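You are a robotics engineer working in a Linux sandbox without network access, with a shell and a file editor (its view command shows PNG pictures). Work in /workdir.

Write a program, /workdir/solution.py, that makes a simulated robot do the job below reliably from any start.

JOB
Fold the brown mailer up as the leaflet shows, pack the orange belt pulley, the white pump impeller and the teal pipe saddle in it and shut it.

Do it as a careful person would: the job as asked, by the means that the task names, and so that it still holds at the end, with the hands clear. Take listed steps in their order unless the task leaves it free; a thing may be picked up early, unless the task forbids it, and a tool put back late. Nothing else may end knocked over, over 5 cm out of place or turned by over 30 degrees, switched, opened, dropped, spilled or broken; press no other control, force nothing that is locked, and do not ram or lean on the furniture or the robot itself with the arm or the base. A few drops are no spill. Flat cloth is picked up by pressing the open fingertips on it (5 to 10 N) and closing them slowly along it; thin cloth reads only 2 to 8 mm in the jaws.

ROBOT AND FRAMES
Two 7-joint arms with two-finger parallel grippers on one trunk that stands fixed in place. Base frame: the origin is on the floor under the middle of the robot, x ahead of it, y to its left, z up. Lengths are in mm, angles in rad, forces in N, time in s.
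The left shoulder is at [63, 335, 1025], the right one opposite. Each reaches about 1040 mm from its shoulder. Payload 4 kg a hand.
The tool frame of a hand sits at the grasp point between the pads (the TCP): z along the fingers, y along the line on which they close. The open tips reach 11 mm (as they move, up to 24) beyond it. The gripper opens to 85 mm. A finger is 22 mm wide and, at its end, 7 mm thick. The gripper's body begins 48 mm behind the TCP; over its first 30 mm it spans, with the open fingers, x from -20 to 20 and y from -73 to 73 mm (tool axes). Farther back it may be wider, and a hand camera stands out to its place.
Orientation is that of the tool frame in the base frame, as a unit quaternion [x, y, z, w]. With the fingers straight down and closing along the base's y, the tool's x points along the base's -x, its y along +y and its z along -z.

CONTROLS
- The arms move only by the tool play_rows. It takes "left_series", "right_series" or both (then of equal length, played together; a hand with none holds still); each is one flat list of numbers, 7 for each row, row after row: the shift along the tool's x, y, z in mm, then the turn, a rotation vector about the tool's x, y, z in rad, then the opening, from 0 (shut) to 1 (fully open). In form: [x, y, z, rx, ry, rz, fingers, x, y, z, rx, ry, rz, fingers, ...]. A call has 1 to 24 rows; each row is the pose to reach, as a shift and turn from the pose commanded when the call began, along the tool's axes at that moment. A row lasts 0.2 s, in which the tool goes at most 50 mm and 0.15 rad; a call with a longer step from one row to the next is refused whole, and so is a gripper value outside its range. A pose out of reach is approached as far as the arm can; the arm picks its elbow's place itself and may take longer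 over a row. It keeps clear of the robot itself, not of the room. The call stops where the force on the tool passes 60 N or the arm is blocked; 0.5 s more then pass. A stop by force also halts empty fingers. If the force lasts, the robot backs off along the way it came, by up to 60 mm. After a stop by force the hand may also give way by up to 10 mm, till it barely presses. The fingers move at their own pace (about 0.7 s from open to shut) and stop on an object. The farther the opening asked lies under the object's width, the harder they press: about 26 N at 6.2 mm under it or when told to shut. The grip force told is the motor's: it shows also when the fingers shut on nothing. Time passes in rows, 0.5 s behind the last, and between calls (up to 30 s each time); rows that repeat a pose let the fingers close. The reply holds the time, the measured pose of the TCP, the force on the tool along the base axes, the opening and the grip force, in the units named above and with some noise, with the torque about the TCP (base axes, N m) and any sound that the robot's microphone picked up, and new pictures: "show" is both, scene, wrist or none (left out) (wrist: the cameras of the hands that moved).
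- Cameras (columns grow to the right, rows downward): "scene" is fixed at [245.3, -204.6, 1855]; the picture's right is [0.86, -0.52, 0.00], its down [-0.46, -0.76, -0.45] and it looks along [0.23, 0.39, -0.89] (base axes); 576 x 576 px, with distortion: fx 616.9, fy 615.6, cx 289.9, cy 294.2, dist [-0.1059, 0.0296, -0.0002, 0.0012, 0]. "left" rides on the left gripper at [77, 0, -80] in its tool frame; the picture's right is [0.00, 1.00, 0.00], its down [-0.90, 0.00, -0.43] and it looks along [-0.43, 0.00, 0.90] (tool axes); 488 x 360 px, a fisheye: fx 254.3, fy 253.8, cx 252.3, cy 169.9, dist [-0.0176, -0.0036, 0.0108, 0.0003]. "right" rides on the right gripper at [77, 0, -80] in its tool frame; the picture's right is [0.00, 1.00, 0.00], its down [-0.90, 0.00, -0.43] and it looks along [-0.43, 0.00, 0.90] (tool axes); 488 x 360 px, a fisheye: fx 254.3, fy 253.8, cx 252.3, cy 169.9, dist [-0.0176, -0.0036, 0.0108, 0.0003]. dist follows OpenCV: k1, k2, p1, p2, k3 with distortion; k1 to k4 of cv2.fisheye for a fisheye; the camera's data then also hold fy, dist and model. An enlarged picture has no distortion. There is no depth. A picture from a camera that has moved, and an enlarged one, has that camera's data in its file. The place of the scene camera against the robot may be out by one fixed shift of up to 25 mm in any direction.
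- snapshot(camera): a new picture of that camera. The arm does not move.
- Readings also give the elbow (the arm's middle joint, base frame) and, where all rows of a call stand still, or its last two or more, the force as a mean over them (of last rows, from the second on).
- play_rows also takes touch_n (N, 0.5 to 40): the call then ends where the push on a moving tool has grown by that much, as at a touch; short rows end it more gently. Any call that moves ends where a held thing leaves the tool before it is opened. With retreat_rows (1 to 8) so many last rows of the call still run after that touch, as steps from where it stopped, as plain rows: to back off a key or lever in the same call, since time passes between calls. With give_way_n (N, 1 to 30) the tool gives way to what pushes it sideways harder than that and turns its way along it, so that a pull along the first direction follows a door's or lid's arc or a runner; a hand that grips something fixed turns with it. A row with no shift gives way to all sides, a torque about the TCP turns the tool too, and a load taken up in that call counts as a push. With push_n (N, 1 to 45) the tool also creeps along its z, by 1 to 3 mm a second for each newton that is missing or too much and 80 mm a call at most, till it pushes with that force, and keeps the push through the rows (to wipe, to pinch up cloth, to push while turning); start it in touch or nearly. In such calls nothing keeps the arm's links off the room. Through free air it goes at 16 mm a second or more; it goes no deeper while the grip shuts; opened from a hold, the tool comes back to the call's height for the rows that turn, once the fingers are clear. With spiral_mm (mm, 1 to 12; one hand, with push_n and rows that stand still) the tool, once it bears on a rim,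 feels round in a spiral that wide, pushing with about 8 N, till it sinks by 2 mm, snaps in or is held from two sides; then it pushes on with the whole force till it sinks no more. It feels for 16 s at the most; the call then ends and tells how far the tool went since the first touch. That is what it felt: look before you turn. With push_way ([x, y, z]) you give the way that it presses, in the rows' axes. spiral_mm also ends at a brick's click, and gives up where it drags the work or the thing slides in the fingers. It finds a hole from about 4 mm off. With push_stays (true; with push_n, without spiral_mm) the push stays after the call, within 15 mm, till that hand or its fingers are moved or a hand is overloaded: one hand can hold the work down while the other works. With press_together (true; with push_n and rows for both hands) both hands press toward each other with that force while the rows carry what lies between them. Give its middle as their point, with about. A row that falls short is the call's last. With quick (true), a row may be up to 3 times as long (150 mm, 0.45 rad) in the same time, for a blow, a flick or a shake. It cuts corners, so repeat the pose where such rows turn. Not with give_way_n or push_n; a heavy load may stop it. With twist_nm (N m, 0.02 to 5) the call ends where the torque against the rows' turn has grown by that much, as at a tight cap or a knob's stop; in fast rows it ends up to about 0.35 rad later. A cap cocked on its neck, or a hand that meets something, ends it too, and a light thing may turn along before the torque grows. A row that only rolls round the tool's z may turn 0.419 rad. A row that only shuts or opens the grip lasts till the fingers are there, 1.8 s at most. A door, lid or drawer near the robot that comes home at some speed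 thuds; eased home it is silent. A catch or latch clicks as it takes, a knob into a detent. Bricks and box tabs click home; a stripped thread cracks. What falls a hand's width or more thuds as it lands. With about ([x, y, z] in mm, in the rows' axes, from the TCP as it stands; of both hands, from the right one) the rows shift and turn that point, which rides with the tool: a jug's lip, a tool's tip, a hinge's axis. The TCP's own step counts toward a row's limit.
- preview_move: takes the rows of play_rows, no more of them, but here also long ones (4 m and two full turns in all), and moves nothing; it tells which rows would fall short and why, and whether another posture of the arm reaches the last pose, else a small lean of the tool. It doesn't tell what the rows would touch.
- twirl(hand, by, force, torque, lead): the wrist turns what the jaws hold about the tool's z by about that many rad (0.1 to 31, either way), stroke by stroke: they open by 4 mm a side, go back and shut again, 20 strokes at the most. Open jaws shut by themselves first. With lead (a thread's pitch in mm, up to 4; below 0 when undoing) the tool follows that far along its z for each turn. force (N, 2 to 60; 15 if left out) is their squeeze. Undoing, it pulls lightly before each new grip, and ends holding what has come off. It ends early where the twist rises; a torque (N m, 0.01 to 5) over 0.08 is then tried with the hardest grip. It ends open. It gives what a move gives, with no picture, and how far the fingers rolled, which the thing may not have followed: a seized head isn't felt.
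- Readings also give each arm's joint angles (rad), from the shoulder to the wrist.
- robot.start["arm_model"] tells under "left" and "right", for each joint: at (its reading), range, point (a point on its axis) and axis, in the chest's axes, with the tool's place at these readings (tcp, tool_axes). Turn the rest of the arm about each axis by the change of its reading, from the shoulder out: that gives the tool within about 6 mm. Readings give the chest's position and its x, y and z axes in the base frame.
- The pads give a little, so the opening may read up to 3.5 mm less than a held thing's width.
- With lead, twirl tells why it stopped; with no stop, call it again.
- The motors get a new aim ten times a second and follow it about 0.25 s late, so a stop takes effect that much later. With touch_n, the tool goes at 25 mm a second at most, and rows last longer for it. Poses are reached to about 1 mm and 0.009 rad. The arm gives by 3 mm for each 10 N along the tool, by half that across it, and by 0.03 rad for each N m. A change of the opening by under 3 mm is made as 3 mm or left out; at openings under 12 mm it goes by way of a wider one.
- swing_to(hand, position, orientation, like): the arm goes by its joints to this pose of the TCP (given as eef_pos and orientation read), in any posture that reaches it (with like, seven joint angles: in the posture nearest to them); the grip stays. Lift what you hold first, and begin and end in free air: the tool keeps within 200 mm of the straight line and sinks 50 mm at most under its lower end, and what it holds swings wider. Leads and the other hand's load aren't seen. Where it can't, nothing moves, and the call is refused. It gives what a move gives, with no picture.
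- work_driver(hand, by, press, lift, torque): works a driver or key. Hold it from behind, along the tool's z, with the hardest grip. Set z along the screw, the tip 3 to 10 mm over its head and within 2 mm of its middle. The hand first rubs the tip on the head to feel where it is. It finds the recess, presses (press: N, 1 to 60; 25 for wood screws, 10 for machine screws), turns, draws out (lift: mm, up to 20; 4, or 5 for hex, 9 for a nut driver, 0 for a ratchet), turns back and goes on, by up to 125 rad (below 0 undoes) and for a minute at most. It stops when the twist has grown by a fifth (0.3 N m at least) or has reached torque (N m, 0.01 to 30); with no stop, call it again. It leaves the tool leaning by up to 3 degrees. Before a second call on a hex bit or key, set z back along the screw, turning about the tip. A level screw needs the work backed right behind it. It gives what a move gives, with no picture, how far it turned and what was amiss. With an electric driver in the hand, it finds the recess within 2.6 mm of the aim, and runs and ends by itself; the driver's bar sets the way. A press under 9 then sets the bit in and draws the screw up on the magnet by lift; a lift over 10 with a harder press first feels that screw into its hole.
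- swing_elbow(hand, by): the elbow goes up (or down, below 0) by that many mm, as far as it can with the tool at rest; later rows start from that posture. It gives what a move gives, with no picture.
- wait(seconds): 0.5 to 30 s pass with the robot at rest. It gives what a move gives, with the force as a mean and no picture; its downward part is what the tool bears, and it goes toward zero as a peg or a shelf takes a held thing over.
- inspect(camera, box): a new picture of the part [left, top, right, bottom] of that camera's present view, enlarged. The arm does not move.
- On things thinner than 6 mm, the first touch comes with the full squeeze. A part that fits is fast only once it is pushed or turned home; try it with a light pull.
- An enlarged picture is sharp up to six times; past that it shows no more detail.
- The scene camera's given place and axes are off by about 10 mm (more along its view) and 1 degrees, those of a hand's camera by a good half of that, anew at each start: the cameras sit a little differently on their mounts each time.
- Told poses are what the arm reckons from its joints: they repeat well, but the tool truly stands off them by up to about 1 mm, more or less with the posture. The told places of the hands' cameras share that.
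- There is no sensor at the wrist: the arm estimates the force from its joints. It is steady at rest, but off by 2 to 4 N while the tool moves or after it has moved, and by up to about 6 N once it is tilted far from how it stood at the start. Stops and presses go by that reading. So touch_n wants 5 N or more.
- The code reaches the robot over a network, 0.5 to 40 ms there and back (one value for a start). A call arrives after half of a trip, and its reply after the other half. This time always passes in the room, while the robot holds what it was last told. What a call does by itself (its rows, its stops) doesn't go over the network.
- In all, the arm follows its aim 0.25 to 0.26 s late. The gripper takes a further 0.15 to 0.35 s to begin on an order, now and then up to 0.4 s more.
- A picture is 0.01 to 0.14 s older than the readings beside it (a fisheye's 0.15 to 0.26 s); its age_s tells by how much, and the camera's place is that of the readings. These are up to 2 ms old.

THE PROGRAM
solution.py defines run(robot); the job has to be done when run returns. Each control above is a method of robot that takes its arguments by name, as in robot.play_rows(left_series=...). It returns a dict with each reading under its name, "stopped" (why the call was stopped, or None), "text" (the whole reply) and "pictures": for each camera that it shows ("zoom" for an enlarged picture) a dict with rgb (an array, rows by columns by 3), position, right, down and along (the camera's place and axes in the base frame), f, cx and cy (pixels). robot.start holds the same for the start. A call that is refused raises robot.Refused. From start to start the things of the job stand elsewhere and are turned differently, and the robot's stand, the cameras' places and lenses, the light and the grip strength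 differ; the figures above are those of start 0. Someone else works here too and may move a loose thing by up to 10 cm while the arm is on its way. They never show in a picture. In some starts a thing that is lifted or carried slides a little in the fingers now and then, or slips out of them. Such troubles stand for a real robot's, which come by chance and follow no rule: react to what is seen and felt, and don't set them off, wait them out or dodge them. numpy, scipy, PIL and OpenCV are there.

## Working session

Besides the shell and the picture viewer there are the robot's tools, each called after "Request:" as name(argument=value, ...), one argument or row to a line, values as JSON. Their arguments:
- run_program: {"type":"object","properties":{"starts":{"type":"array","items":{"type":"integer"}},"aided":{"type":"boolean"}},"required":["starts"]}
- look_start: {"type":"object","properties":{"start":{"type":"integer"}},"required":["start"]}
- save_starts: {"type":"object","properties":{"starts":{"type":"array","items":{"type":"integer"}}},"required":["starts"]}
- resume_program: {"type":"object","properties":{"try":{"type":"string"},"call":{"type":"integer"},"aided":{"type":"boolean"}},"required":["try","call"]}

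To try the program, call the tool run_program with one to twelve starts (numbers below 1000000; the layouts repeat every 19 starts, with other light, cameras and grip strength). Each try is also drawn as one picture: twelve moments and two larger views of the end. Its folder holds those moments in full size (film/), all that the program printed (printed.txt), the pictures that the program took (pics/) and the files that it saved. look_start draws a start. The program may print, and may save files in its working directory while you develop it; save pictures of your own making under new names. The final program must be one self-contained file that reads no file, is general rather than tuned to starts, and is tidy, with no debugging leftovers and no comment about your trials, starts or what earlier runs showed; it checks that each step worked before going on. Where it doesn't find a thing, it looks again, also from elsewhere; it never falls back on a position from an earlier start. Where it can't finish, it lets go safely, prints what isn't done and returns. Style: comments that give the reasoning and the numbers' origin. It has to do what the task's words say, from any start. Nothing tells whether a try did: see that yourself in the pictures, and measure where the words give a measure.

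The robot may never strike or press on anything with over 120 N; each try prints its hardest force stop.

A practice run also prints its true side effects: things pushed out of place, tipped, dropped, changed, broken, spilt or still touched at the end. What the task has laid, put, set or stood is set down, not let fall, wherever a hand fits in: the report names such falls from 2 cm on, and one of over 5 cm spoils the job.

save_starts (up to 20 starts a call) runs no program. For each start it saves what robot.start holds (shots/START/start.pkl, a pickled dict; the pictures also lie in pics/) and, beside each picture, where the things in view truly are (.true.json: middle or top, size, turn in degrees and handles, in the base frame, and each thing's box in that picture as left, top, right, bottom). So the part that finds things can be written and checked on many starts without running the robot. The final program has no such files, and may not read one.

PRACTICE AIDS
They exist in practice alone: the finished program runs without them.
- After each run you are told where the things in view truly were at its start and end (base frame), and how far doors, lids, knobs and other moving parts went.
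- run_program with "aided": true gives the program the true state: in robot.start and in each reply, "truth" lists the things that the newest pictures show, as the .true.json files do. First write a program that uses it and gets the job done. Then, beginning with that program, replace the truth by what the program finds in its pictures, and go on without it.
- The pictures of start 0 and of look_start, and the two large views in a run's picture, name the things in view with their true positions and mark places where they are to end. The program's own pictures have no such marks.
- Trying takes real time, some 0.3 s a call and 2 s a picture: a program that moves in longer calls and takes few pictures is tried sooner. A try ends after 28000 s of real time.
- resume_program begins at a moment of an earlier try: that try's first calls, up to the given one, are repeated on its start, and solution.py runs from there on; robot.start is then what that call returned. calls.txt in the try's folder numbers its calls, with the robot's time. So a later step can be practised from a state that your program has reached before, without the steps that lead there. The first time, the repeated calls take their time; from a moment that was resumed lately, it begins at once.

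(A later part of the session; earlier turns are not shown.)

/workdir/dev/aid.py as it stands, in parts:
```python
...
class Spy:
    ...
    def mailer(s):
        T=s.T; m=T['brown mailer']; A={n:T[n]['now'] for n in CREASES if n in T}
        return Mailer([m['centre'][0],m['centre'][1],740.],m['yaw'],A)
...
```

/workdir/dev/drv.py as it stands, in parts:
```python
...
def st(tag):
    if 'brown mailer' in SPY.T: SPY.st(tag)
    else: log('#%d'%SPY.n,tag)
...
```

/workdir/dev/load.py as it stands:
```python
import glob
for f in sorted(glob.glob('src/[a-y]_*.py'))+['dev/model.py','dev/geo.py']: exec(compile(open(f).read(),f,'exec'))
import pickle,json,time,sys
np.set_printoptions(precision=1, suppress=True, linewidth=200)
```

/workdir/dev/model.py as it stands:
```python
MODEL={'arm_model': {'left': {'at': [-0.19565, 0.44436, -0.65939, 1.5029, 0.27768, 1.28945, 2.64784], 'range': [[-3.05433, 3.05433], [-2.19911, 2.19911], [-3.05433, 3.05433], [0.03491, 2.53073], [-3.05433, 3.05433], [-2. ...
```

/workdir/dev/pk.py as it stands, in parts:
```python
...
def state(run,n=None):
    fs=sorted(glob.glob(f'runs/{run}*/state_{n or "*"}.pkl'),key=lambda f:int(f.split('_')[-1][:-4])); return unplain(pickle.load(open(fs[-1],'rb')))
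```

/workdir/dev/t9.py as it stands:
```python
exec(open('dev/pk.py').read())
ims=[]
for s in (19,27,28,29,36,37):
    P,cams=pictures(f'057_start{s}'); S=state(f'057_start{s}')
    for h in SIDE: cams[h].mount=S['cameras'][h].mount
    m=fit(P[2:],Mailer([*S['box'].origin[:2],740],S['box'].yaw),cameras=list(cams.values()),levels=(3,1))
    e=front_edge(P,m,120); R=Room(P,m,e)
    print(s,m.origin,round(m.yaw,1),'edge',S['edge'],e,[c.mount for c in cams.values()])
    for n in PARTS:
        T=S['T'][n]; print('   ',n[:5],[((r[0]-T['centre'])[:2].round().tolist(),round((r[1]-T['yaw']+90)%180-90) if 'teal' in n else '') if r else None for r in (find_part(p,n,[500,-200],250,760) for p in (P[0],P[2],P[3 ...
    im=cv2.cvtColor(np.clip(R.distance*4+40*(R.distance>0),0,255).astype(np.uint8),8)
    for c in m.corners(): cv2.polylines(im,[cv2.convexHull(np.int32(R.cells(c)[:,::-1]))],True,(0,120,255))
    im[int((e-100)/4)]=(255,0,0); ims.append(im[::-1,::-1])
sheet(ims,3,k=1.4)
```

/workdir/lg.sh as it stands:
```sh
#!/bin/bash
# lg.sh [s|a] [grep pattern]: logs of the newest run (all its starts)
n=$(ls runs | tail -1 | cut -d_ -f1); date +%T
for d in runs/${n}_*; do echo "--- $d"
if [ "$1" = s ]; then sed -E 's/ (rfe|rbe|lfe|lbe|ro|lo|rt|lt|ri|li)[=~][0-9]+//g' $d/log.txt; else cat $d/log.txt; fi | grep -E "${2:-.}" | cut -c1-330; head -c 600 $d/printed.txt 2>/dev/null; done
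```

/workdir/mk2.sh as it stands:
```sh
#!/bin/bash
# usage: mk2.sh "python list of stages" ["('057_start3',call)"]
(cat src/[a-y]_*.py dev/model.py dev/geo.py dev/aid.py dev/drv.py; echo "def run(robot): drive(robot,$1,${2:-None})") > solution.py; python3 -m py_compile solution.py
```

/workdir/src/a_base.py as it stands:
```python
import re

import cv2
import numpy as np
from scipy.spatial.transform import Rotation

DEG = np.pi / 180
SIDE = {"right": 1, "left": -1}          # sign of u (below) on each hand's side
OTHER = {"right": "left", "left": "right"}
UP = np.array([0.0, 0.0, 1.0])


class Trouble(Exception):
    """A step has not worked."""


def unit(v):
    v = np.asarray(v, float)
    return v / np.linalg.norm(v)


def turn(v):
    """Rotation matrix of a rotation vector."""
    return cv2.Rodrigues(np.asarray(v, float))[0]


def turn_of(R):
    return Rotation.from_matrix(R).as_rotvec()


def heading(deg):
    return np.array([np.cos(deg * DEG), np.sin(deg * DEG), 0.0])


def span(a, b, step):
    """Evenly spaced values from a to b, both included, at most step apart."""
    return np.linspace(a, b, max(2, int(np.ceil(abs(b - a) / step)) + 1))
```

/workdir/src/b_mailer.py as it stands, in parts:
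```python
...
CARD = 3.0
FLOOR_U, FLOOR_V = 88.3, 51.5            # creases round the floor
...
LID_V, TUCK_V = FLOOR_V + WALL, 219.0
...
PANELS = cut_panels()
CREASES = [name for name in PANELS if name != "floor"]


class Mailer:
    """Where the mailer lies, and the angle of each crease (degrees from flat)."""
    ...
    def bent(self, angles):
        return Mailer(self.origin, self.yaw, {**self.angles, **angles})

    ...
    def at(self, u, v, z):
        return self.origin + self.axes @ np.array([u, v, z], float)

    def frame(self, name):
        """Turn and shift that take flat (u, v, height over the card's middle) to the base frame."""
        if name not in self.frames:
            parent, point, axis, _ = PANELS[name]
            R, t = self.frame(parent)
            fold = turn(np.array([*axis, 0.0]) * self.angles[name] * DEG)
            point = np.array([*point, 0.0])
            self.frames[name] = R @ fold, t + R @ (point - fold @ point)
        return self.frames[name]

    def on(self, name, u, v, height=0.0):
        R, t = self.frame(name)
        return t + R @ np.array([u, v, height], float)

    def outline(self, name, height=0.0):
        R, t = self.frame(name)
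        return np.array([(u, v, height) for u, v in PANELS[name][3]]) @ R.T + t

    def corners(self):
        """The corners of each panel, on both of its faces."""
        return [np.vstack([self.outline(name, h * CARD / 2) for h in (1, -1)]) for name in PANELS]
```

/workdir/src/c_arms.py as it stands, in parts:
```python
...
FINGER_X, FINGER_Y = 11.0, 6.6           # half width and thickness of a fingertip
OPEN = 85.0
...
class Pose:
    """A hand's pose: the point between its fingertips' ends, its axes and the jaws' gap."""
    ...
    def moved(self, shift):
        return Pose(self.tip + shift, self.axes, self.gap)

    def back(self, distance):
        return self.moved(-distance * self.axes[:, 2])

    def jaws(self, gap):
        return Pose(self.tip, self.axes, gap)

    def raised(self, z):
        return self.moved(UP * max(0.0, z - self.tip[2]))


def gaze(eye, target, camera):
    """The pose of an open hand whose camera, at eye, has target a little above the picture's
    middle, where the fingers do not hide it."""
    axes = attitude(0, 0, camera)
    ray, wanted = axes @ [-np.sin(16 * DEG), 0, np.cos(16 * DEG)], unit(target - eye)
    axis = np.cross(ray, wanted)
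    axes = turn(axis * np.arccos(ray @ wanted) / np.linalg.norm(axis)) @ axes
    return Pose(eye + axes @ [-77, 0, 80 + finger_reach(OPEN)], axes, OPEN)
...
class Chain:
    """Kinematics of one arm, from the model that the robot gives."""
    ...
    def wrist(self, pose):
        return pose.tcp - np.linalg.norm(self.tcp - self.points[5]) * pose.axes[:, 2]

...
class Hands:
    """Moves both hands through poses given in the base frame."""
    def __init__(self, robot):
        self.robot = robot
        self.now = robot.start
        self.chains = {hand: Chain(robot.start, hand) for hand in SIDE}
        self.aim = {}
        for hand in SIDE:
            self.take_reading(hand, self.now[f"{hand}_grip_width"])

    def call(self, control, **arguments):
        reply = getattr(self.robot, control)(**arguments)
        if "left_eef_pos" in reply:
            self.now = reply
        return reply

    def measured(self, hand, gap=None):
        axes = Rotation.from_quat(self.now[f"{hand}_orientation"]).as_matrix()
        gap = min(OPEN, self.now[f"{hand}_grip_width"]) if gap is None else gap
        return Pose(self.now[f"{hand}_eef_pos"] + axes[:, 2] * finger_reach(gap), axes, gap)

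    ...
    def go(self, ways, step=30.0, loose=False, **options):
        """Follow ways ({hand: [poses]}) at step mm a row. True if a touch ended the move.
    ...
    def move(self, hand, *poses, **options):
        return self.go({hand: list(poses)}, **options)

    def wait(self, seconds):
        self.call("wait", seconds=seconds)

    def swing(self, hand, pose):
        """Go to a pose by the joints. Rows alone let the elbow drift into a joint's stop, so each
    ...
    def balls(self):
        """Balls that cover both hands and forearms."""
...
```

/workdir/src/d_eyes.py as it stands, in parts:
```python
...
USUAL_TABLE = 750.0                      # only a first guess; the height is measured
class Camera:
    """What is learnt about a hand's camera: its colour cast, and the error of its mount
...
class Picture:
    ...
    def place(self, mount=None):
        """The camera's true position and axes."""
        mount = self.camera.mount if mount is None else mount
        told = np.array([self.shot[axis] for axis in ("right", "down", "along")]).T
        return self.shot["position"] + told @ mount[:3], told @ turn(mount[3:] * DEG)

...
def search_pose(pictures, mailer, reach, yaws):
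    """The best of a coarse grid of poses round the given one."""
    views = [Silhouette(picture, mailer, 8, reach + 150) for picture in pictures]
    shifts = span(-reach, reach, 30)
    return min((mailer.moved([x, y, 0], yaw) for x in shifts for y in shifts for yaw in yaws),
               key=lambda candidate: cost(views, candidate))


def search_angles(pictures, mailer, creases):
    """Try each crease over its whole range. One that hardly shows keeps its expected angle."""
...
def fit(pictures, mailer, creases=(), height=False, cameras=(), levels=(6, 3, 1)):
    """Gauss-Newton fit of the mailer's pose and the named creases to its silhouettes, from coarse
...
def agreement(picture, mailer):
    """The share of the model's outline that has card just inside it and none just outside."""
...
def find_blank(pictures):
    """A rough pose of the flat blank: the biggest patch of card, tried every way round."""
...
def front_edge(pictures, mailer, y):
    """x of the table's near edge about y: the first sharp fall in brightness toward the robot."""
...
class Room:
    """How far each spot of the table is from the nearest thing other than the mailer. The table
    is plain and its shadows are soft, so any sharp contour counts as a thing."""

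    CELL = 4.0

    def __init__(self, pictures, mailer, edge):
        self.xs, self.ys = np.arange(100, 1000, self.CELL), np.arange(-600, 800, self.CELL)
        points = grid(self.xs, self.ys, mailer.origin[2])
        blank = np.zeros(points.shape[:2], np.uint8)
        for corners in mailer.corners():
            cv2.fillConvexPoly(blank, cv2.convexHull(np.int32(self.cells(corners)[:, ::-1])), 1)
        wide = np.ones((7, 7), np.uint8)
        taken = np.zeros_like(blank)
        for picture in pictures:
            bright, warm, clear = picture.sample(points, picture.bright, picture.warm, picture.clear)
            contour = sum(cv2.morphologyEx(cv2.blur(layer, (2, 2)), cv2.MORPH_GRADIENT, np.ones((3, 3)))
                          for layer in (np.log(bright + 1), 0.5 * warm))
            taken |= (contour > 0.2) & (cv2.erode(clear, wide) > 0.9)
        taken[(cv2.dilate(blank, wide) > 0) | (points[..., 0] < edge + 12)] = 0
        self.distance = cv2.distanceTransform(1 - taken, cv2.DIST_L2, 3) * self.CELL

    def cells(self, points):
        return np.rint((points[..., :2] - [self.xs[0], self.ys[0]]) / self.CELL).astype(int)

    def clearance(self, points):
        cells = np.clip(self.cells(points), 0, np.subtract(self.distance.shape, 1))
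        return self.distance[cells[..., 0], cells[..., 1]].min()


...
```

```bash
cd /workdir && python3 - <<'E'
import re
def sub(f,a,b,n=1):
    s=open(f).read(); assert a in s,(f,a); open(f,'w').write(s.replace(a,b,n))
sub('src/a_base.py','''def span(a, b, step):''','''def mirrored(hand, deg):
    """A heading in the mailer's axes, given for the right hand."""
    return deg if hand == "right" else 180 - deg


def span(a, b, step):''')
sub('src/b_mailer.py','''        return [np.vstack([self.outline(name, h * CARD / 2) for h in (1, -1)]) for name in PANELS]
''','''        return [np.vstack([self.outline(name, h * CARD / 2) for h in (1, -1)]) for name in PANELS]

    def attitude(self, lean, toward, camera):
        """As attitude(), with the headings counted from u."""
        return attitude(lean, toward + self.yaw, camera + self.yaw)

    def behind(self, name, u, v, axes):
        """The pose of a shut hand that touches the back of a panel at (u, v). The tip's edge or
        corner that stands out most does the touching."""
        normal = self.frame(name)[0][:, 2]
        facing, half = normal @ axes[:, :2], np.array([FINGER_X, FINGER_Y])
        contact = axes[:, :2] @ (np.clip(4 * facing, -1, 1) * half)
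        contact += normal * (np.abs(facing) @ half - contact @ normal)
        return Pose(self.on(name, u, v, -CARD / 2) - contact, axes)
''')
sub('src/c_arms.py','''        return self.moved(UP * max(0.0, z - self.tip[2]))
''','''        return self.moved(UP * max(0.0, z - self.tip[2]))

    def hinged(self, point, axis, deg):
        R = turn(axis * deg * DEG)
        return Pose(point + R @ (self.tip - point), R @ self.axes, self.gap)

    def riding(self, mailer, goal):
        """The same hold on a mailer that has gone to goal."""
        return self.hinged(mailer.origin, UP, goal.yaw - mailer.yaw).moved(goal.origin - mailer.origin)
''')
sub('src/c_arms.py','''            self.now = reply
''','''            self.now = reply
            self.clicks += "heard: click" in reply["text"]
''')
sub('src/c_arms.py','''        self.aim = {}
''','''        self.aim, self.clicks = {}, 0
''')
sub('src/c_arms.py','''    def wait(self, seconds):''','''    def jaws(self, hand, gap, **options):
        """Open or shut with the tips at rest. The fingers begin up to 0.75 s late."""
        self.move(hand, *[self.aim[hand].jaws(gap)] * 4, **options)

    def width(self, hand):
        return self.now[f"{hand}_grip_width"]

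    def wait(self, seconds):''')
sub('src/d_eyes.py','''        taken = np.zeros_like(blank)
''','''        votes, views = np.zeros_like(blank), np.zeros_like(blank)
''')
sub('src/d_eyes.py','''            taken |= (contour > 0.2) & (cv2.erode(clear, wide) > 0.9)
''','''            seen = cv2.erode(clear, wide) > 0.9
            votes += cv2.dilate(np.uint8(contour > 0.2), np.ones((2, 2), np.uint8)) * seen
            views += seen
        taken = np.uint8(votes >= np.maximum(0.4 * views, np.clip(views, 1, 2)))
''')
sub('src/d_eyes.py','''    is plain and its shadows are soft, so any sharp contour counts as a thing."""''','''    is plain and its shadows are soft, so a sharp contour that several views share is a thing."""''')
E
python3 dev/t9.py | grep -v '^  '
```

```text
19 [462.8 341.  740. ] -117.5 edge 314.4597080612011 313.81094386659333 [array([ -1. ,   2.1, -15.4,  -0.1,   0.3,   0.2]), array([ 5.7,  3.9, -3.3, -1. , -0.1,  0.6])]
27 [389.8 112.6 740. ] -48.1 edge 213.97492372578756 213.75385024813795 [array([  2.4,  -1.3, -14.2,  -0.3,   0.2,  -0.4]), array([ 0.3,  2.7, -1.2,  0.7, -0.2, -0.2])]
28 [430.5 183.7 740. ] -43.2 edge 266.2383785720372 264.99923819669164 [array([ 0.7,  1.2, -7.4,  0.5,  0.4, -0.1]), array([ 0. ,  4.1, -8.4, -0.1,  0.5, -0.1])]
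29 [385.2 143.7 740. ] -36.5 edge 214.83885903117766 214.21946780400197 [array([-4.1,  1.4, -3.6, -0.2,  0.3,  0.2]), array([ 2.8, -1.1, -0. ,  0.6, -0.2,  0.2])]
36 [422.8 126.2 740. ] -129.8 edge 213.73049856001546 213.75625672283763 [array([ 2.5, -1.8, -1.5,  0.1, -0.4, -0.5]), array([ 1.2,  0.9,  3.1,  0.1, -0.3, -0.1])]
37 [417.9 192.6 740. ] -153.0 edge 265.11267668764117 264.8570950335273 [array([-1.1,  2.4,  9.5,  0.6, -0.1, -0.4]), array([ 3. ,  0.2, -9.1, -0. , -0.2,  0.1])]
```

View /workdir/pics/v.png

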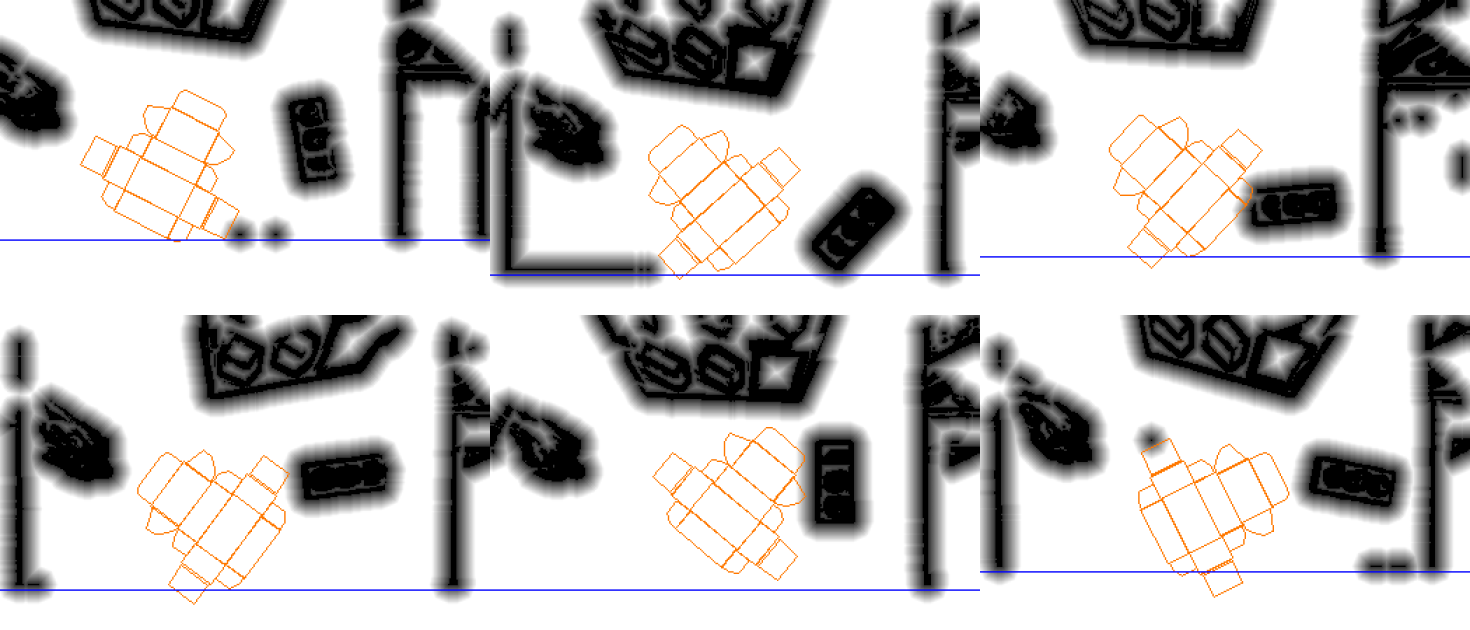

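```bash
cd /workdir && python3 - <<'E'
def sub(f,a,b,n=1):
    s=open(f).read(); assert a in s,(f,a); open(f,'w').write(s.replace(a,b,n))
sub('src/d_eyes.py','''(points[..., 0] < edge + 12)] = 0
''','''(points[..., 0] < edge + 24)] = 0
        _, labels, sizes, _ = cv2.connectedComponentsWithStats(taken)
        taken[sizes[labels, cv2.CC_STAT_AREA] < 16] = 0         # specks
''')
sub('src/b_mailer.py','''CREASES = [name for name in PANELS if name != "floor"]
''','''CREASES = [name for name in PANELS if name != "floor"]
RIM = np.array([(*point, 0.0) for *_, outline in PANELS.values()
                for a, b in zip(outline, outline[1:] + outline[:1]) for point in np.linspace(a, b, 4)])
''')
sub('src/b_mailer.py','''    def frame(self, name):''','''    def between(self, goal, k):
        return self.moved((goal.origin - self.origin) * k, (goal.yaw - self.yaw) * k)

    def frame(self, name):''')
sub('src/b_mailer.py','''    def behind(self''','''    def pose(self, point, lean=0, toward=0, camera=90, gap=0):
        return Pose(self.at(*point), self.attitude(lean, toward, camera), gap)

    def behind(self''')
E
cat > src/f_job.py <<'E'


# ------------------------------------------------------------------- the job

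SQUARE = -90.0                           # the mailer is worked on with its lid away from the robot
FIRST_GRIP = 65.0                        # angle at which the front wall is first taken


class Job:
    def __init__(self, robot):
        self.hands = Hands(robot)
        self.cameras = {hand: Camera() for hand in SIDE}
        self.box = self.room = self.edge = None

    # ---- getting about and looking

    def station(self, hand, axes=attitude(0, 0, 0), gap=OPEN):
        """A place out at the hand's own side of the mailer and higher than it, where the arm may
        swing. A hand that leans outward stays nearer."""
        out = np.array([0.0, -SIDE[hand], 0.0])
        tip = self.box.origin + out * (380 + 120 * axes[:, 2] @ out) + UP * 290
        tip[0] = np.clip(tip[0], 400, 470)
        return Pose(tip, axes, gap)

    def retire(self, hand):
        pose = self.hands.aim[hand]
        self.hands.move(hand, self.station(hand, pose.axes, pose.gap), step=45)

    def ready(self, hand, axes, gap=0.0):
        """Turn a hand at its station; from there it comes to its work without turning."""
        self.retire(hand)
        self.hands.swing(hand, self.station(hand, axes, gap))

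    def slack(self, hand, *poses):
        return min(self.hands.chains[hand].slack(pose) for pose in poses)

    def photo(self, hand):
        self.hands.wait(0.5)             # a picture may be a quarter of a second old
        shot = self.hands.call("snapshot", camera=hand)["pictures"][hand]
        return Picture(shot, self.cameras[hand], self.hands.balls())

    def look(self, *hands, creases=()):
        """Bring the model up to date with what these hands see. If it does not match, search
        wider, and then again from farther off."""
        for farther in (0, 90):
            if farther:
                self.hands.go({hand: [self.hands.aim[hand].back(farther)] for hand in hands})
            pictures = [self.photo(hand) for hand in hands]
            box = self.box
            for wide in (False, True):
                if wide:
                    box = search_pose(pictures, self.box, 120, (-24, -12, 0, 12, 24))
                    box = search_angles(pictures, fit(pictures, box, levels=(6,)), creases)
                box = fit(pictures, box, creases)
                if np.mean([agreement(picture, box) for picture in pictures]) > 0.7:
                    self.box = box
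                    return
        raise Trouble("the mailer does not look as it should")

    def survey(self):
        """Find the blank, the table's height and edge and the free room, and calibrate the cameras."""
        hands, cameras = self.hands, list(self.cameras.values())
        for height in (440, 520, 480):
            for hand, s in SIDE.items():
                spot = np.array([480, 70 - s * 220, USUAL_TABLE])
                hands.swing(hand, gaze(spot + [-40, -s * 80, height], spot, 0))
            wide = [self.photo(hand) for hand in SIDE]
            self.box = fit(wide, find_blank(wide), height=True)
            if max(agreement(picture, self.box) for picture in wide) < 0.3:
                continue
            near = self.look_round()
            self.box = fit(near, self.box, height=True, cameras=cameras)
            if min(agreement(picture, self.box) for picture in near) > 0.7:
                break
            for camera in cameras:       # the blank has not lain still
                camera.mount = np.zeros(6)
        else:
            raise Trouble("the flat mailer was not found")
        self.box = self.box.moved(UP * (self.feel_table() - self.box.origin[2]))
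        self.box = fit(near, self.box, cameras=cameras, levels=(3, 1))
        self.edge = front_edge(wide + near, self.box, 120)
        self.room = Room(wide + near, self.box, self.edge)

    def look_round(self):
        """Seen with the hand turned three ways, the blank shows how each camera is mounted."""
        pictures, middle = [], self.box.at(0, 50, 0)
        for hand, s in SIDE.items():
            self.hands.swing(OTHER[hand], self.station(OTHER[hand]))
            home = unit((self.hands.chains[hand].points[1] - middle) * [1, 1, 0])
            for camera in (0, -s * 65, s * 85):
                for nearer in range(40, 300, 20):
                    pose = gaze(middle + UP * 350 + home * nearer + heading(camera) * 30, middle, camera)
                    if self.slack(hand, pose) > 30:
                        break
                self.hands.swing(hand, pose)
                pictures.append(self.photo(hand))
        return pictures

    def feel_table(self):
        """The pictures give the table's height only to 5 mm; a touch on the floor panel does better."""
        spot = Pose(self.box.origin, attitude(0, 0, 0))
        self.hands.swing("left", spot.back(150))
        self.hands.move("left", spot.back(20))
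        if not self.hands.move("left", spot.back(-12), step=2, touch_n=6):
            raise Trouble("the table was not felt")
        height = self.hands.measured("left").tip[2] - CARD
        self.hands.move("left", spot.back(150))
        return height

    # ---- finding room

    def freedom(self, way, points=RIM):
        """The least room that points of the mailer have along a way."""
        return min(self.room.clearance(points @ box.axes.T + box.origin) for box in way)

    def square_at(self, x, y):
        return Mailer([x, y, self.box.origin[2]], SQUARE, self.box.angles)
E
cat > src/g_walls.py <<'E'

    # ---- the front wall
    # Flat card gives no hold, so the blank is slid until its front wall stands 24 mm over the
    # table's edge, where a finger gets under it.

    @staticmethod
    def cage(box, spots, wider=0.0, z=-1.5):
        """Shut fingertips in two cut-outs of the blank. They have to bear on the table, or the
        card would slip under them."""
        poses = {}
        for hand, (u, v) in spots.items():
            aside = np.sign(v) * wider * (abs(v) < 100)
            poses[hand] = box.pose((SIDE[hand] * (u + wider), v + aside, z))
        return poses

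    def plan_drag(self):
        """The cut-outs and the way to the edge that leave most room to the blank and the arms."""
        notch, front, rear = (123.5, 124.5), (143.6, -65.5), (143.6, 65.5)
        best = None
        for y in range(100, 320, 20):
            goal = self.square_at(self.edge + LID_V - 24, y)
            after = min(self.slack("right", self.front_grip(goal)), self.slack("left", self.floor_hold(goal)))
            for bulge in ((0, 0), (0, 40), (0, 80), (0, -40), (-30, 0), (30, 0), (-30, 60), (30, 60)):
                way = [self.box.between(goal, k).moved(np.array([*bulge, 0]) * np.sin(np.pi * k))
                       for k in np.linspace(0, 1, 11)]
                room = min(self.freedom(way[1:]), self.freedom(way[-1:]) - 10, 30)
                for rank, spots in enumerate(({"right": notch, "left": notch}, {"right": front, "left": rear})):
                    cages = [self.cage(box, spots) for box in way[::2]]
                    reach = min(after, *(min(self.slack(hand, pose), pose.tip[0] - self.edge)
                                         for cage in cages for hand, pose in cage.items()))
                    score = (min(room, reach) - 0.03 * abs(y - 170) - 0.03 * np.hypot(*bulge) - 2 * rank)
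                    if best is None or score > best[0]:
                        best = score, spots, way
        return best[1:]

    def bring_to_edge(self):
        hands = self.hands
        spots, way = self.plan_drag()
        for hand, pose in self.cage(self.box, spots).items():
            self.ready(hand, pose.axes)
        for _ in range(5):
            hands.go({hand: [pose] for hand, pose in self.cage(self.box, spots, 12, 170).items()}, step=45)
            planned = self.box
            self.look(*SIDE)
            if abs(self.box.origin[0] - way[-1].origin[0]) < 7 and abs(self.box.yaw - SQUARE) < 4:
                return
            spots, way = self.plan_drag()
            if np.linalg.norm(self.box.origin - planned.origin) > 15:
                continue                 # it has been moved: look again from the new place
            hands.go({hand: [pose.back(170), pose.back(15)]
                      for hand, pose in self.cage(self.box, spots, 12).items()}, step=45)
            cages = [self.cage(self.box, spots, 12)] + [self.cage(box, spots) for box in way]
            cages.append(self.cage(way[-1], spots, 8, 0))
            hands.go({hand: [cage[hand] for cage in cages] for hand in SIDE}, step=9)
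            self.box = way[-1]
        raise Trouble("the blank was not brought to the table's edge")

    @staticmethod
    def along_front(box, angle, aslant):
        """Axes of a hand whose jaws fit a front wall at this angle. It slants to the right in
        the wall's plane, and its camera is on the left."""
        return turn(box.axes[:, 0] * (90 - angle) * DEG) @ box.attitude(aslant, 0, 180)

    def front_grip(self, box):
        return Pose(box.bent({"front": FIRST_GRIP}).on("front", 35, 32 - LID_V),
                    self.along_front(box, FIRST_GRIP, 15))

    @staticmethod
    def floor_hold(box):
        return box.pose((-30, 10, CARD), 8, 135)

    def raise_front_wall(self):
        """The left hand presses the floor down; the right lifts the wall on one finger and takes it."""
        hands, box = self.hands, self.box
        axes, hold = self.front_grip(box).axes, self.floor_hold(box)
        across = box.bent({"front": FIRST_GRIP}).frame("front")[0][:, 2]

        def under(angle):
            deep, gap = (np.interp(angle, [0, FIRST_GRIP], ends) for ends in ([13, 32], [50, 16]))
            rim = box.bent({"front": angle}).on("front", 35, -LID_V, -CARD / 2)
            return Pose(rim + np.cross(across, -box.axes[:, 0]) * deep + across * gap / 2, axes, gap)

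        self.ready("right", axes, 50)
        hands.move("left", hold.back(60), hold.back(8))
        hands.move("left", hold.moved(-6 * UP), step=5)
        start = under(0).moved(-7 * across)
        hands.move("right", start.back(40).raised(box.origin[2] + 110), start.back(40), step=45)
        hands.move("right", start, *map(under, span(0, FIRST_GRIP, 6)), step=8)
        hands.move("right", self.front_grip(box), step=3)
        hands.jaws("right", 0)
        hands.move("left", hold.back(30), box.pose((-150, 60, 170), 25, 170))
        if not 1.5 < hands.width("right") < 7:
            raise Trouble("the front wall is not in the jaws")
        self.box = box.bent({"front": FIRST_GRIP})
        self.look("left", creases=["front"])

    # ---- the back wall

    def carry(self, hand, goal):
        """Slide the mailer over the table by the wall that the hand holds."""
        grip = self.hands.aim[hand]
        self.hands.move(hand, *[grip.riding(self.box, self.box.between(goal, k)) for k in (0.5, 1)], step=12)
        self.box = goal

    @staticmethod
    def walked(box, grip, floor, wall):
        """The grip on the front wall, with the floor turned up about the back crease and the
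        wall at an angle to the table."""
        axis = -box.axes[:, 0]
        grip = grip.hinged(box.at(0, -FLOOR_V, CARD / 2), axis, wall - floor - FIRST_GRIP)
        return grip.hinged(box.at(0, FLOOR_V, CARD / 2), axis, floor)

    @staticmethod
    def tuck_hold(box):
        return box.pose((-35, 240, CARD), 25, 170)

    def find_place(self, places, reach, points=RIM):
        """The best of some places (x, y, drawback) to slide the mailer to."""
        def score(place):
            goal = self.square_at(*place[:2])
            way = [self.box.between(goal, k) for k in (0.25, 0.5, 0.75, 1)]
            return min(self.freedom(way) + 10, self.freedom(way[-1:], points), reach(goal), 30) - place[2]

        return self.square_at(*max(places, key=score)[:2])

    def fold_back_wall(self):
        """No finger gets under the back wall, so it is held down and the floor is turned over
        it. A crease keeps about 0.6 of its bend, and at 140 degrees the ears meet the sides."""
        hands, top, slant = self.hands, 143, 118
        x, y = self.box.origin[:2]

        def reach(box):
            grip = self.front_grip(box)
            return min(self.slack("right", grip, self.walked(box, grip, top, slant)),
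                       self.slack("left", self.tuck_hold(box)))

        self.carry("right", self.find_place(
            [(a, y + b, 0.02 * abs(a - 360) + 0.03 * abs(b))
             for a in range(300, 400, 15) for b in range(-100, 101, 20)], reach))
        box, grip, hold = self.box, hands.aim["right"], self.tuck_hold(self.box)
        hands.move("left", hold.back(100), hold.back(10))
        hands.move("left", hold.moved(-7 * UP), step=5)
        hands.move("right", *[self.walked(box, grip, a, np.interp(a, [0, top], [FIRST_GRIP, slant]))
                              for a in span(0, top, 6)], step=10)
        st('walk')
        hands.wait(20)
        hands.move("right", *[self.walked(box, grip, a, slant) for a in span(top, 86, 6)], step=10)
        st('back')
        hands.move("left", hold.back(30), hold.back(30).moved(box.axes @ [-200, 0, 100]))
        hands.move("right", *[self.walked(box, grip, a, np.interp(a, [0, 86], [91, slant]))
                              for a in span(86, 0, 6)], step=10)
        self.box = box.bent({"front": 90, "back": 70})
E
./mk2.sh "['survey','bring_to_edge','raise_front_wall','fold_back_wall']"
```

```text
(no output)
```

Request:
run_program(
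  starts=[34,28,29],
  aided=true,
)

```text
start 34: the program ran to its end; ended at 154 s after 69 calls; force stops 0; side effects: none; picture: runs/058_start34/film.png
truly, at the start (base frame, mm): brown mailer middle [479.0, 160.0, 741.0], turned -87.0 degrees; orange belt pulley middle [561.0, -141.0, 752.0], turned -89.0 degrees; brown mailer inside top [483.0, 160.0, 743.0], turned -87.0 degrees; white pump impeller middle [631.0, -139.0, 752.0], turned -89.0 degrees; teal pipe saddle middle [701.0, -137.0, 752.0], turned -89.0 degrees; brown mailer left outer wall middle [472.0, 282.0, 741.0], turned to -0.0 degrees (shut 90.0, open 0.0); brown mailer left wall top middle [469.0, 320.0, 741.0], turned to -0.0 degrees (shut 90.0, open 0.0); brown mailer left back ear middle [556.0, 272.0, 741.0], turned to 0.0 degrees (shut 90.0, open 0.0); brown mailer left front ear middle [389.0, 262.0, 741.0], turned to -0.0 degrees (shut 90.0, open 0.0); brown mailer left inner wall middle [467.0, 356.0, 741.0], turned to -0.0 degrees (shut 90.0, open 0.0); brown mailer back wall middle [564.0, 165.0, 741.0], turned to -0.0 degrees (shut 90.0, open 0.0); brown mailer front wall middle [394.0, 155.0, 741.0], turned to 0.0 degrees (shut 90.0, open 0.0); brown mailer left lid wing middle [642.0, 272.0, 741.0], turned to 0.0 degrees (shut 90.0, open 0.0); brown mailer right inner wall middle [491.0, -36.0, 741.0], turned to -0.0 degrees (shut 90.0, open 0.0); brown mailer lid middle [648.0, 170.0, 741.0], turned to -0.0 degrees (shut 90.0, open 0.0); brown mailer right wall top middle [488.0, 0.0, 741.0], turned to -0.0 degrees (shut 90.0, open 0.0)
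truly, at the end (base frame, mm): brown mailer middle [411.0, 167.0, 741.0], turned -89.0 degrees; orange belt pulley middle [561.0, -141.0, 752.0], turned -89.0 degrees; brown mailer inside top [415.0, 167.0, 743.0], turned -89.0 degrees; white pump impeller middle [631.0, -139.0, 752.0], turned -89.0 degrees; teal pipe saddle middle [701.0, -137.0, 752.0], turned -89.0 degrees; brown mailer front wall middle [326.0, 165.0, 742.0], turned to 0.0 degrees (shut 90.0, open 0.0); brown mailer right front ear middle [329.0, 57.0, 742.0], turned to 0.0 degrees (shut 90.0, open 0.0); brown mailer right outer wall middle [414.0, 44.0, 742.0], turned to 0.0 degrees (shut 90.0, open 0.0); brown mailer right wall top middle [414.0, 7.0, 742.0], turned to 0.0 degrees (shut 90.0, open 0.0); brown mailer left front ear middle [324.0, 272.0, 742.0], turned to 0.0 degrees (shut 90.0, open 0.0); brown mailer back wall middle [497.0, 168.0, 742.0], turned to 0.0 degrees (shut 90.0, open 0.0); brown mailer right inner wall middle [415.0, -30.0, 742.0], turned to 0.0 degrees (shut 90.0, open 0.0); brown mailer right back ear middle [497.0, 61.0, 742.0], turned to 0.0 degrees (shut 90.0, open 0.0); brown mailer left outer wall middle [408.0, 289.0, 742.0], turned to 0.0 degrees (shut 90.0, open 0.0); brown mailer left back ear middle [492.0, 276.0, 742.0], turned to 0.0 degrees (shut 90.0, open 0.0); brown mailer left wall top middle [407.0, 326.0, 742.0], turned to 0.0 degrees (shut 90.0, open 0.0)
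truly, parts that move: brown mailer left outer wall turns from 90 (shut) to 0 (open) degrees: -0 at the start, -0 to -0 on the way, 0 at the end; brown mailer left wall top turns from 90 (shut) to 0 (open) degrees: -0 at the start, -0 to -0 on the way, 0 at the end; brown mailer left back ear turns from 90 (shut) to 0 (open) degrees: 0 at the start, 0 to 0 on the way, 0 at the end; brown mailer left front ear turns from 90 (shut) to 0 (open) degrees: -0 at the start, -0 to -0 on the way, 0 at the end; brown mailer left inner wall turns from 90 (shut) to 0 (open) degrees: -0 at the start, -0 to -0 on the way, 0 at the end; brown mailer back wall turns from 90 (shut) to 0 (open) degrees: -0 at the start, -0 to -0 on the way, 0 at the end; brown mailer front wall turns from 90 (shut) to 0 (open) degrees: 0 at the start, 0 to 0 on the way, 0 at the end; brown mailer left lid wing turns from 90 (shut) to 0 (open) degrees: 0 at the start, 0 to 0 on the way, -0 at the end

start 28: the program ran to its end; ended at 175 s after 82 calls; force stops 0; side effects: none; picture: runs/058_start28/film.png
truly, at the start (base frame, mm): brown mailer middle [430.0, 183.0, 741.0], turned -43.0 degrees; orange belt pulley middle [416.0, -165.0, 752.0], turned 5.0 degrees; brown mailer inside top [433.0, 186.0, 743.0], turned -43.0 degrees; white pump impeller middle [410.0, -96.0, 752.0], turned 5.0 degrees; teal pipe saddle middle [403.0, -26.0, 752.0], turned 5.0 degrees; grey order tray middle [410.0, -96.0, 744.0], turned 5.0 degrees; brown mailer back wall middle [488.0, 246.0, 741.0], turned to -0.0 degrees (shut 90.0, open 0.0); brown mailer left back ear middle [409.0, 318.0, 741.0], turned to 0.0 degrees (shut 90.0, open 0.0); brown mailer lid middle [546.0, 307.0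, 741.0], turned to -0.0 degrees (shut 90.0, open 0.0); brown mailer left lid wing middle [471.0, 376.0, 741.0], turned to 0.0 degrees (shut 90.0, open 0.0); brown mailer right front ear middle [451.0, 49.0, 741.0], turned to -0.0 degrees (shut 90.0, open 0.0); brown mailer left outer wall middle [340.0, 267.0, 741.0], turned to -0.0 degrees (shut 90.0, open 0.0); brown mailer left wall top middle [313.0, 293.0, 741.0], turned to -0.0 degrees (shut 90.0, open 0.0); brown mailer right back ear middle [566.0, 171.0, 741.0], turned to 0.0 degrees (shut 90.0, open 0.0); brown mailer right inner wall middle [573.0, 49.0, 741.0], turned to -0.0 degrees (shut 90.0, open 0.0); brown mailer tuck flap middle [600.0, 366.0, 741.0], turned to -0.0 degrees (shut 90.0, open 0.0)
truly, at the end (base frame, mm): brown mailer middle [355.0, 290.0, 741.0], turned -86.0 degrees; orange belt pulley middle [416.0, -165.0, 752.0], turned 5.0 degrees; brown mailer inside top [359.0, 290.0, 743.0], turned -86.0 degrees; white pump impeller middle [410.0, -96.0, 752.0], turned 5.0 degrees; teal pipe saddle middle [403.0, -26.0, 752.0], turned 5.0 degrees; brown mailer front wall middle [270.0, 284.0, 742.0], turned to 0.0 degrees (shut 90.0, open 0.0); brown mailer right front ear middle [277.0, 177.0, 742.0], turned to 0.0 degrees (shut 90.0, open 0.0); brown mailer right outer wall middle [362.0, 167.0, 742.0], turned to 0.0 degrees (shut 90.0, open 0.0); brown mailer right wall top middle [364.0, 130.0, 742.0], turned to 0.0 degrees (shut 90.0, open 0.0); brown mailer left front ear middle [264.0, 392.0, 742.0], turned to 0.0 degrees (shut 90.0, open 0.0); brown mailer back wall middle [440.0, 295.0, 741.0], turned to -0.0 degrees (shut 90.0, open 0.0); brown mailer right inner wall middle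 [367.0, 94.0, 742.0], turned to 0.0 degrees (shut 90.0, open 0.0); brown mailer right back ear middle [445.0, 187.0, 742.0], turned to 0.0 degrees (shut 90.0, open 0.0); brown mailer left outer wall middle [347.0, 412.0, 742.0], turned to 0.0 degrees (shut 90.0, open 0.0); brown mailer left back ear middle [432.0, 402.0, 742.0], turned to 0.0 degrees (shut 90.0, open 0.0); brown mailer left wall top middle [345.0, 449.0, 742.0], turned to 0.0 degrees (shut 90.0, open 0.0)
truly, parts that move: brown mailer back wall turns from 90 (shut) to 0 (open) degrees: -0 at the start, -0 to -0 on the way, -0 at the end; brown mailer left back ear turns from 90 (shut) to 0 (open) degrees: 0 at the start, 0 to 0 on the way, 0 at the end; brown mailer lid turns from 90 (shut) to 0 (open) degrees: -0 at the start, -0 to -0 on the way, 0 at the end; brown mailer left lid wing turns from 90 (shut) to 0 (open) degrees: 0 at the start, 0 to 0 on the way, -0 at the end; brown mailer right front ear turns from 90 (shut) to 0 (open) degrees: -0 at the start, -0.1 to -0 on the way, 0 at the end; brown mailer left outer wall turns from 90 (shut) to 0 (open) degrees: -0 at the start, -0 to -0 on the way, 0 at the end; brown mailer left wall top turns from 90 (shut) to 0 (open) degrees: -0 at the start, -0 to -0 on the way, 0 at the end; brown mailer right back ear turns from 90 (shut) to 0 (open) degrees: 0 at the start, 0 to 0 on the way, 0 at the end

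start 29: the program ran to its end; ended at 116 s after 48 calls; force stops 0; side effects: none; picture: runs/058_start29/film.png
truly, at the start (base frame, mm): brown mailer middle [385.0, 143.0, 741.0], turned -36.0 degrees; orange belt pulley middle [521.0, -115.0, 752.0], turned -172.0 degrees; brown mailer inside top [388.0, 147.0, 743.0], turned -36.0 degrees; white pump impeller middle [530.0, -185.0, 752.0], turned -172.0 degrees; teal pipe saddle middle [539.0, -254.0, 752.0], turned -172.0 degrees; brown mailer lid middle [486.0, 280.0, 741.0], turned to -0.0 degrees (shut 90.0, open 0.0); brown mailer back wall middle [436.0, 212.0, 741.0], turned to -0.0 degrees (shut 90.0, open 0.0); brown mailer right lid wing middle [568.0, 218.0, 741.0], turned to 0.0 degrees (shut 90.0, open 0.0); brown mailer right back ear middle [522.0, 147.0, 741.0], turned to 0.0 degrees (shut 90.0, open 0.0); brown mailer tuck flap middle [534.0, 344.0, 741.0], turned to -0.0 degrees (shut 90.0, open 0.0); brown mailer left lid wing middle [404.0, 340.0, 741.0], turned to 0.0 degrees (shut 90.0, open 0.0); brown mailer left back ear middle [349.0, 275.0, 741.0], turned to 0.0 degrees (shut 90.0, open 0.0); brown mailer right outer wall middle [484.0, 70.0, 741.0], turned to -0.0 degrees (shut 90.0, open 0.0); brown mailer right wall top middle [514.0, 48.0, 741.0], turned to -0.0 degrees (shut 90.0, open 0.0); brown mailer left outer wall middle [287.0, 216.0, 741.0], turned to -0.0 degrees (shut 90.0, open 0.0); grey order tray middle [530.0, -185.0, 744.0], turned -172.0 degrees
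truly, at the end (base frame, mm): brown mailer middle [385.0, 143.0, 741.0], turned -36.0 degrees; orange belt pulley middle [521.0, -115.0, 752.0], turned -172.0 degrees; brown mailer inside top [388.0, 147.0, 743.0], turned -36.0 degrees; white pump impeller middle [530.0, -185.0, 752.0], turned -172.0 degrees; teal pipe saddle middle [539.0, -254.0, 752.0], turned -172.0 degrees; brown mailer left back ear middle [349.0, 275.0, 742.0], turned to 0.0 degrees (shut 90.0, open 0.0); brown mailer right back ear middle [522.0, 147.0, 742.0], turned to 0.0 degrees (shut 90.0, open 0.0); brown mailer left lid wing middle [404.0, 340.0, 741.0], turned to 0.0 degrees (shut 90.0, open 0.0); brown mailer right lid wing middle [568.0, 218.0, 741.0], turned to 0.0 degrees (shut 90.0, open 0.0); brown mailer right outer wall middle [484.0, 70.0, 742.0], turned to 0.0 degrees (shut 90.0, open 0.0); brown mailer right wall top middle [514.0, 48.0, 742.0], turned to -0.0 degrees (shut 90.0, open 0.0); brown mailer left outer wall middle [287.0, 216.0, 742.0], turned to 0.0 degrees (shut 90.0, open 0.0); brown mailer left wall top middle [257.0, 238.0, 742.0], turned to -0.0 degrees (shut 90.0, open 0.0); brown mailer right inner wall middle [543.0, 27.0, 742.0], turned to -0.0 degrees (shut 90.0, open 0.0); brown mailer left inner wall middle [228.0, 260.0, 742.0], turned to -0.0 degrees (shut 90.0, open 0.0); brown mailer back wall middle [436.0, 212.0, 741.0], turned to 0.0 degrees (shut 90.0, open 0.0)
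truly, parts that move: brown mailer lid turns from 90 (shut) to 0 (open) degrees: -0 at the start, -0 to -0 on the way, -0 at the end; brown mailer back wall turns from 90 (shut) to 0 (open) degrees: -0 at the start, -0 to -0 on the way, 0 at the end; brown mailer right lid wing turns from 90 (shut) to 0 (open) degrees: 0 at the start, 0 to 0 on the way, 0 at the end; brown mailer right back ear turns from 90 (shut) to 0 (open) degrees: 0 at the start, 0 to 0 on the way, 0 at the end; brown mailer tuck flap turns from 90 (shut) to 0 (open) degrees: -0 at the start, -0 to -0 on the way, -0 at the end; brown mailer left lid wing turns from 90 (shut) to 0 (open) degrees: 0 at the start, 0 to 0 on the way, 0 at the end; brown mailer left back ear turns from 90 (shut) to 0 (open) degrees: 0 at the start, 0 to 0 on the way, 0 at the end; brown mailer right outer wall turns from 90 (shut) to 0 (open) degrees: -0 at the start, -0 to -0 on the way, 0 at the end
```

```bash
cd /workdir && ./lg.sh a
```

```text
04:50:53
--- runs/058_start28
#41 == survey 63s err [-0.3, 0.8, 0.2] -0.3 {} |  | [430, 183, 741] -43 0 | R[258,-272,283] f[1,-1,1] g85 L[-1,1,147] f[0,-2,0] g0 | hh224 q0.10l1 el1306
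#72 == bring_to_edge 39s err [-0.2, 0.6, 0.2] -0.7 {} |  | [355, 290, 742] -86 0 | R[134,120,170] f[1,0,0] g0 L[-136,138,170] f[0,-2,0] g0 | hh131 q0.21l4 el1183
#82 FAILED |  | [355, 290, 741] -86 0 | R[35,-67,33] f[1,0,-1] g0 L[-150,62,169] f[0,0,0] g0 | hh64 q0.28l4 el1276
Trouble('the front wall is not in the jaws') drive:1068 raise_front_wall:872
--- runs/058_start29
#41 == survey 62s err [0.3, 0.6, -0.0] 0.0 {} |  | [385, 143, 741] -36 0 | R[235,-298,290] f[1,-1,0] g85 L[0,0,148] f[-2,1,0] g0 | hh197 q0.37l4 el1310
   #48 right hand out of reach, approached as far as the arm can: row 11 (row 11: joint 4 at its end (1 is at the shoulder); short by 9.0 mm and 0.0 rad)
#48 FAILED |  | [385, 143, 741] -36 0 | R[137,118,173] f[2,1,4] g0 L[-135,125,171] f[-1,1,-1] g0 | hh141 q-0.01r4 el1153
Trouble('right hand out of reach, approached as far as the arm can: row 11 (row 11: joint 4 at its end (1 is at the shoulder); short by 9.0 mm and 0.0 rad)') drive:1068 bring_to_edge:821 go:341
--- runs/058_start34
#41 == survey 63s err [0.2, -0.7, -0.1] 0.7 {} |  | [479, 160, 741] -87 0 | R[379,-28,305] f[-1,0,0] g85 L[0,-2,151] f[-1,-1,-2] g0 | hh215 q0.43r6 el1295
#59 == bring_to_edge 20s err [0.5, -0.4, -0.1] 0.5 {} |  | [411, 167, 742] -89 0 | R[144,119,168] f[-1,0,0] g0 L[-126,125,171] f[-1,0,-1] g0 | hh131 q0.47r6 el1185
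#69 FAILED |  | [411, 167, 741] -89 0 | R[37,-68,34] f[-1,0,0] g0 L[-150,59,171] f[3,-1,-3] g0 | hh68 q0.32r3 el1320
Trouble('the front wall is not in the jaws') drive:1068 raise_front_wall:872
```

```bash
cd /workdir && python3 - <<'E'
def sub(f,a,b,n=1):
    s=open(f).read(); assert a in s,(f,a); open(f,'w').write(s.replace(a,b,n))
f='src/g_walls.py'
sub(f,'np.cross(across, -box.axes[:, 0])','np.cross(across, box.axes[:, 0])')
s=open(f).read(); i=s.index('        best = None\n        for y in range(100'); j=s.index('    def bring_to_edge')
s=s[:i]+'''        plans = []
        for y in range(100, 320, 20):
            goal = self.square_at(self.edge + LID_V - 24, y)
            later = self.want({"right": [self.front_grip(goal)], "left": [self.floor_hold(goal)]})
            for bulge in ((0, 0), (0, 40), (0, 80), (0, -40), (-30, 0), (30, 0), (-30, 60), (30, 60)):
                way = [self.box.between(goal, k).moved(np.array([*bulge, 0]) * np.sin(np.pi * k))
                       for k in np.linspace(0, 1, 11)]
                drawback = later + self.crowding(way[1:]) + 0.03 * (abs(y - 170) + np.hypot(*bulge))
                for rank, spots in enumerate(({"right": notch, "left": notch}, {"right": front, "left": rear})):
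                    cages = [self.cage(box, spots, 12, z) for box in way[::2] for z in (0, 170)]
                    off_table = max(self.edge + 15 - pose.tip[0] for cage in cages for pose in cage.values())
                    want = self.want({hand: [cage[hand] for cage in cages] for hand in SIDE})
                    plans.append((drawback + want + 2 * max(off_table, 0) + 2 * rank, spots, way))
        return min(plans, key=lambda plan: plan[0])[1:]

'''+s[j:]
i=s.index('    def find_place'); j=s.index('    def fold_back_wall')
s=s[:i]+'''    def find_place(self, places, poses, points=RIM):
        """The best of some places (x, y, drawback) to slide the mailer to, for the poses that the
        hands will need there."""
        def drawback(place):
            goal = self.square_at(*place[:2])
            way = [self.box.between(goal, k) for k in (0.25, 0.5, 0.75, 1)]
            return place[2] + self.crowding(way, points) + self.want(poses(goal))

        return self.square_at(*min(places, key=drawback)[:2])

'''+s[j:]
open(f,'w').write(s)
sub(f,'''        def reach(box):
            grip = self.front_grip(box)
            return min(self.slack("right", grip, self.walked(box, grip, top, slant)),
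                       self.slack("left", self.tuck_hold(box)))
''','''        def poses(box):
            grip = self.front_grip(box)
            return {"right": [grip, self.walked(box, grip, top, slant)], "left": [self.tuck_hold(box)]}
''')
sub(f,'range(-100, 101, 20)], reach))','range(-100, 101, 20)], poses))')
f='src/f_job.py'
s=open(f).read(); i=s.index('    def freedom'); j=s.index('    def square_at')
s=s[:i]+'''    def crowding(self, way, points=RIM):
        """How much the mailer lacks of 15 mm of room on a way, and these points of 25 at its end."""
        room = min(self.room.clearance(RIM @ box.axes.T + box.origin) for box in way)
        last = self.room.clearance(points @ way[-1].axes.T + way[-1].origin)
        return 4 * max(15 - room, 0) + 2 * max(25 - last, 0)

    def want(self, poses):
        """How much the arms lack of an easy reach to these poses ({hand: [poses]})."""
        least = np.array([self.slack(hand, *poses[hand]) for hand in poses])
        return np.sum(0.2 * np.maximum(50 - least, 0) + 3 * np.maximum(15 - least, 0))

'''+s[j:]
open(f,'w').write(s)
E
cat > dev/t10.py <<'E'
exec(open('dev/pk.py').read())
class H: chains={h:Chain(MODEL,h) for h in SIDE}
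for r in sys.argv[1:]:
    S=state(r,min(int(f.split('_')[-1][:-4]) for f in glob.glob(f'runs/{r}*/state_*.pkl'))); j=Job.__new__(Job); j.__dict__.update(S); j.hands=H
    t=time.time(); spots,way=j.plan_drag(); g=way[-1]
    print(r,spots['right'],way[5].origin-(way[0].origin+g.origin)/2,g.origin,'crowd',j.crowding(way[1:]),'slack',[round(j.slack(h,*[j.cage(b,spots,12,z)[h] for b in way for z in (0,170)])) for h in SIDE],round(j.slack('right',j.front_grip(g))),round(j.slack('left',j.floor_hold(g))),H.chains['right'].wrist(j.front_grip(g)),round(time.time()-t,1))
E
python3 dev/t10.py 058_start28 058_start29 058_start34 057_start19 057_start27 057_start36 057_start37; ./mk2.sh "['bring_to_edge','raise_front_wall','fold_back_wall']" "('058_start29',41)"
```

```text
Traceback (most recent call last):
  File "/workdir/dev/t10.py", line 1, in <module>
    exec(open('dev/pk.py').read())
    ~~~~^^^^^^^^^^^^^^^^^^^^^^^^^^
  File "<string>", line 1, in <module>
  File "<string>", line 2, in <module>
  File "src/g_walls.py", line 6
    @staticmethod
IndentationError: unexpected indent
```

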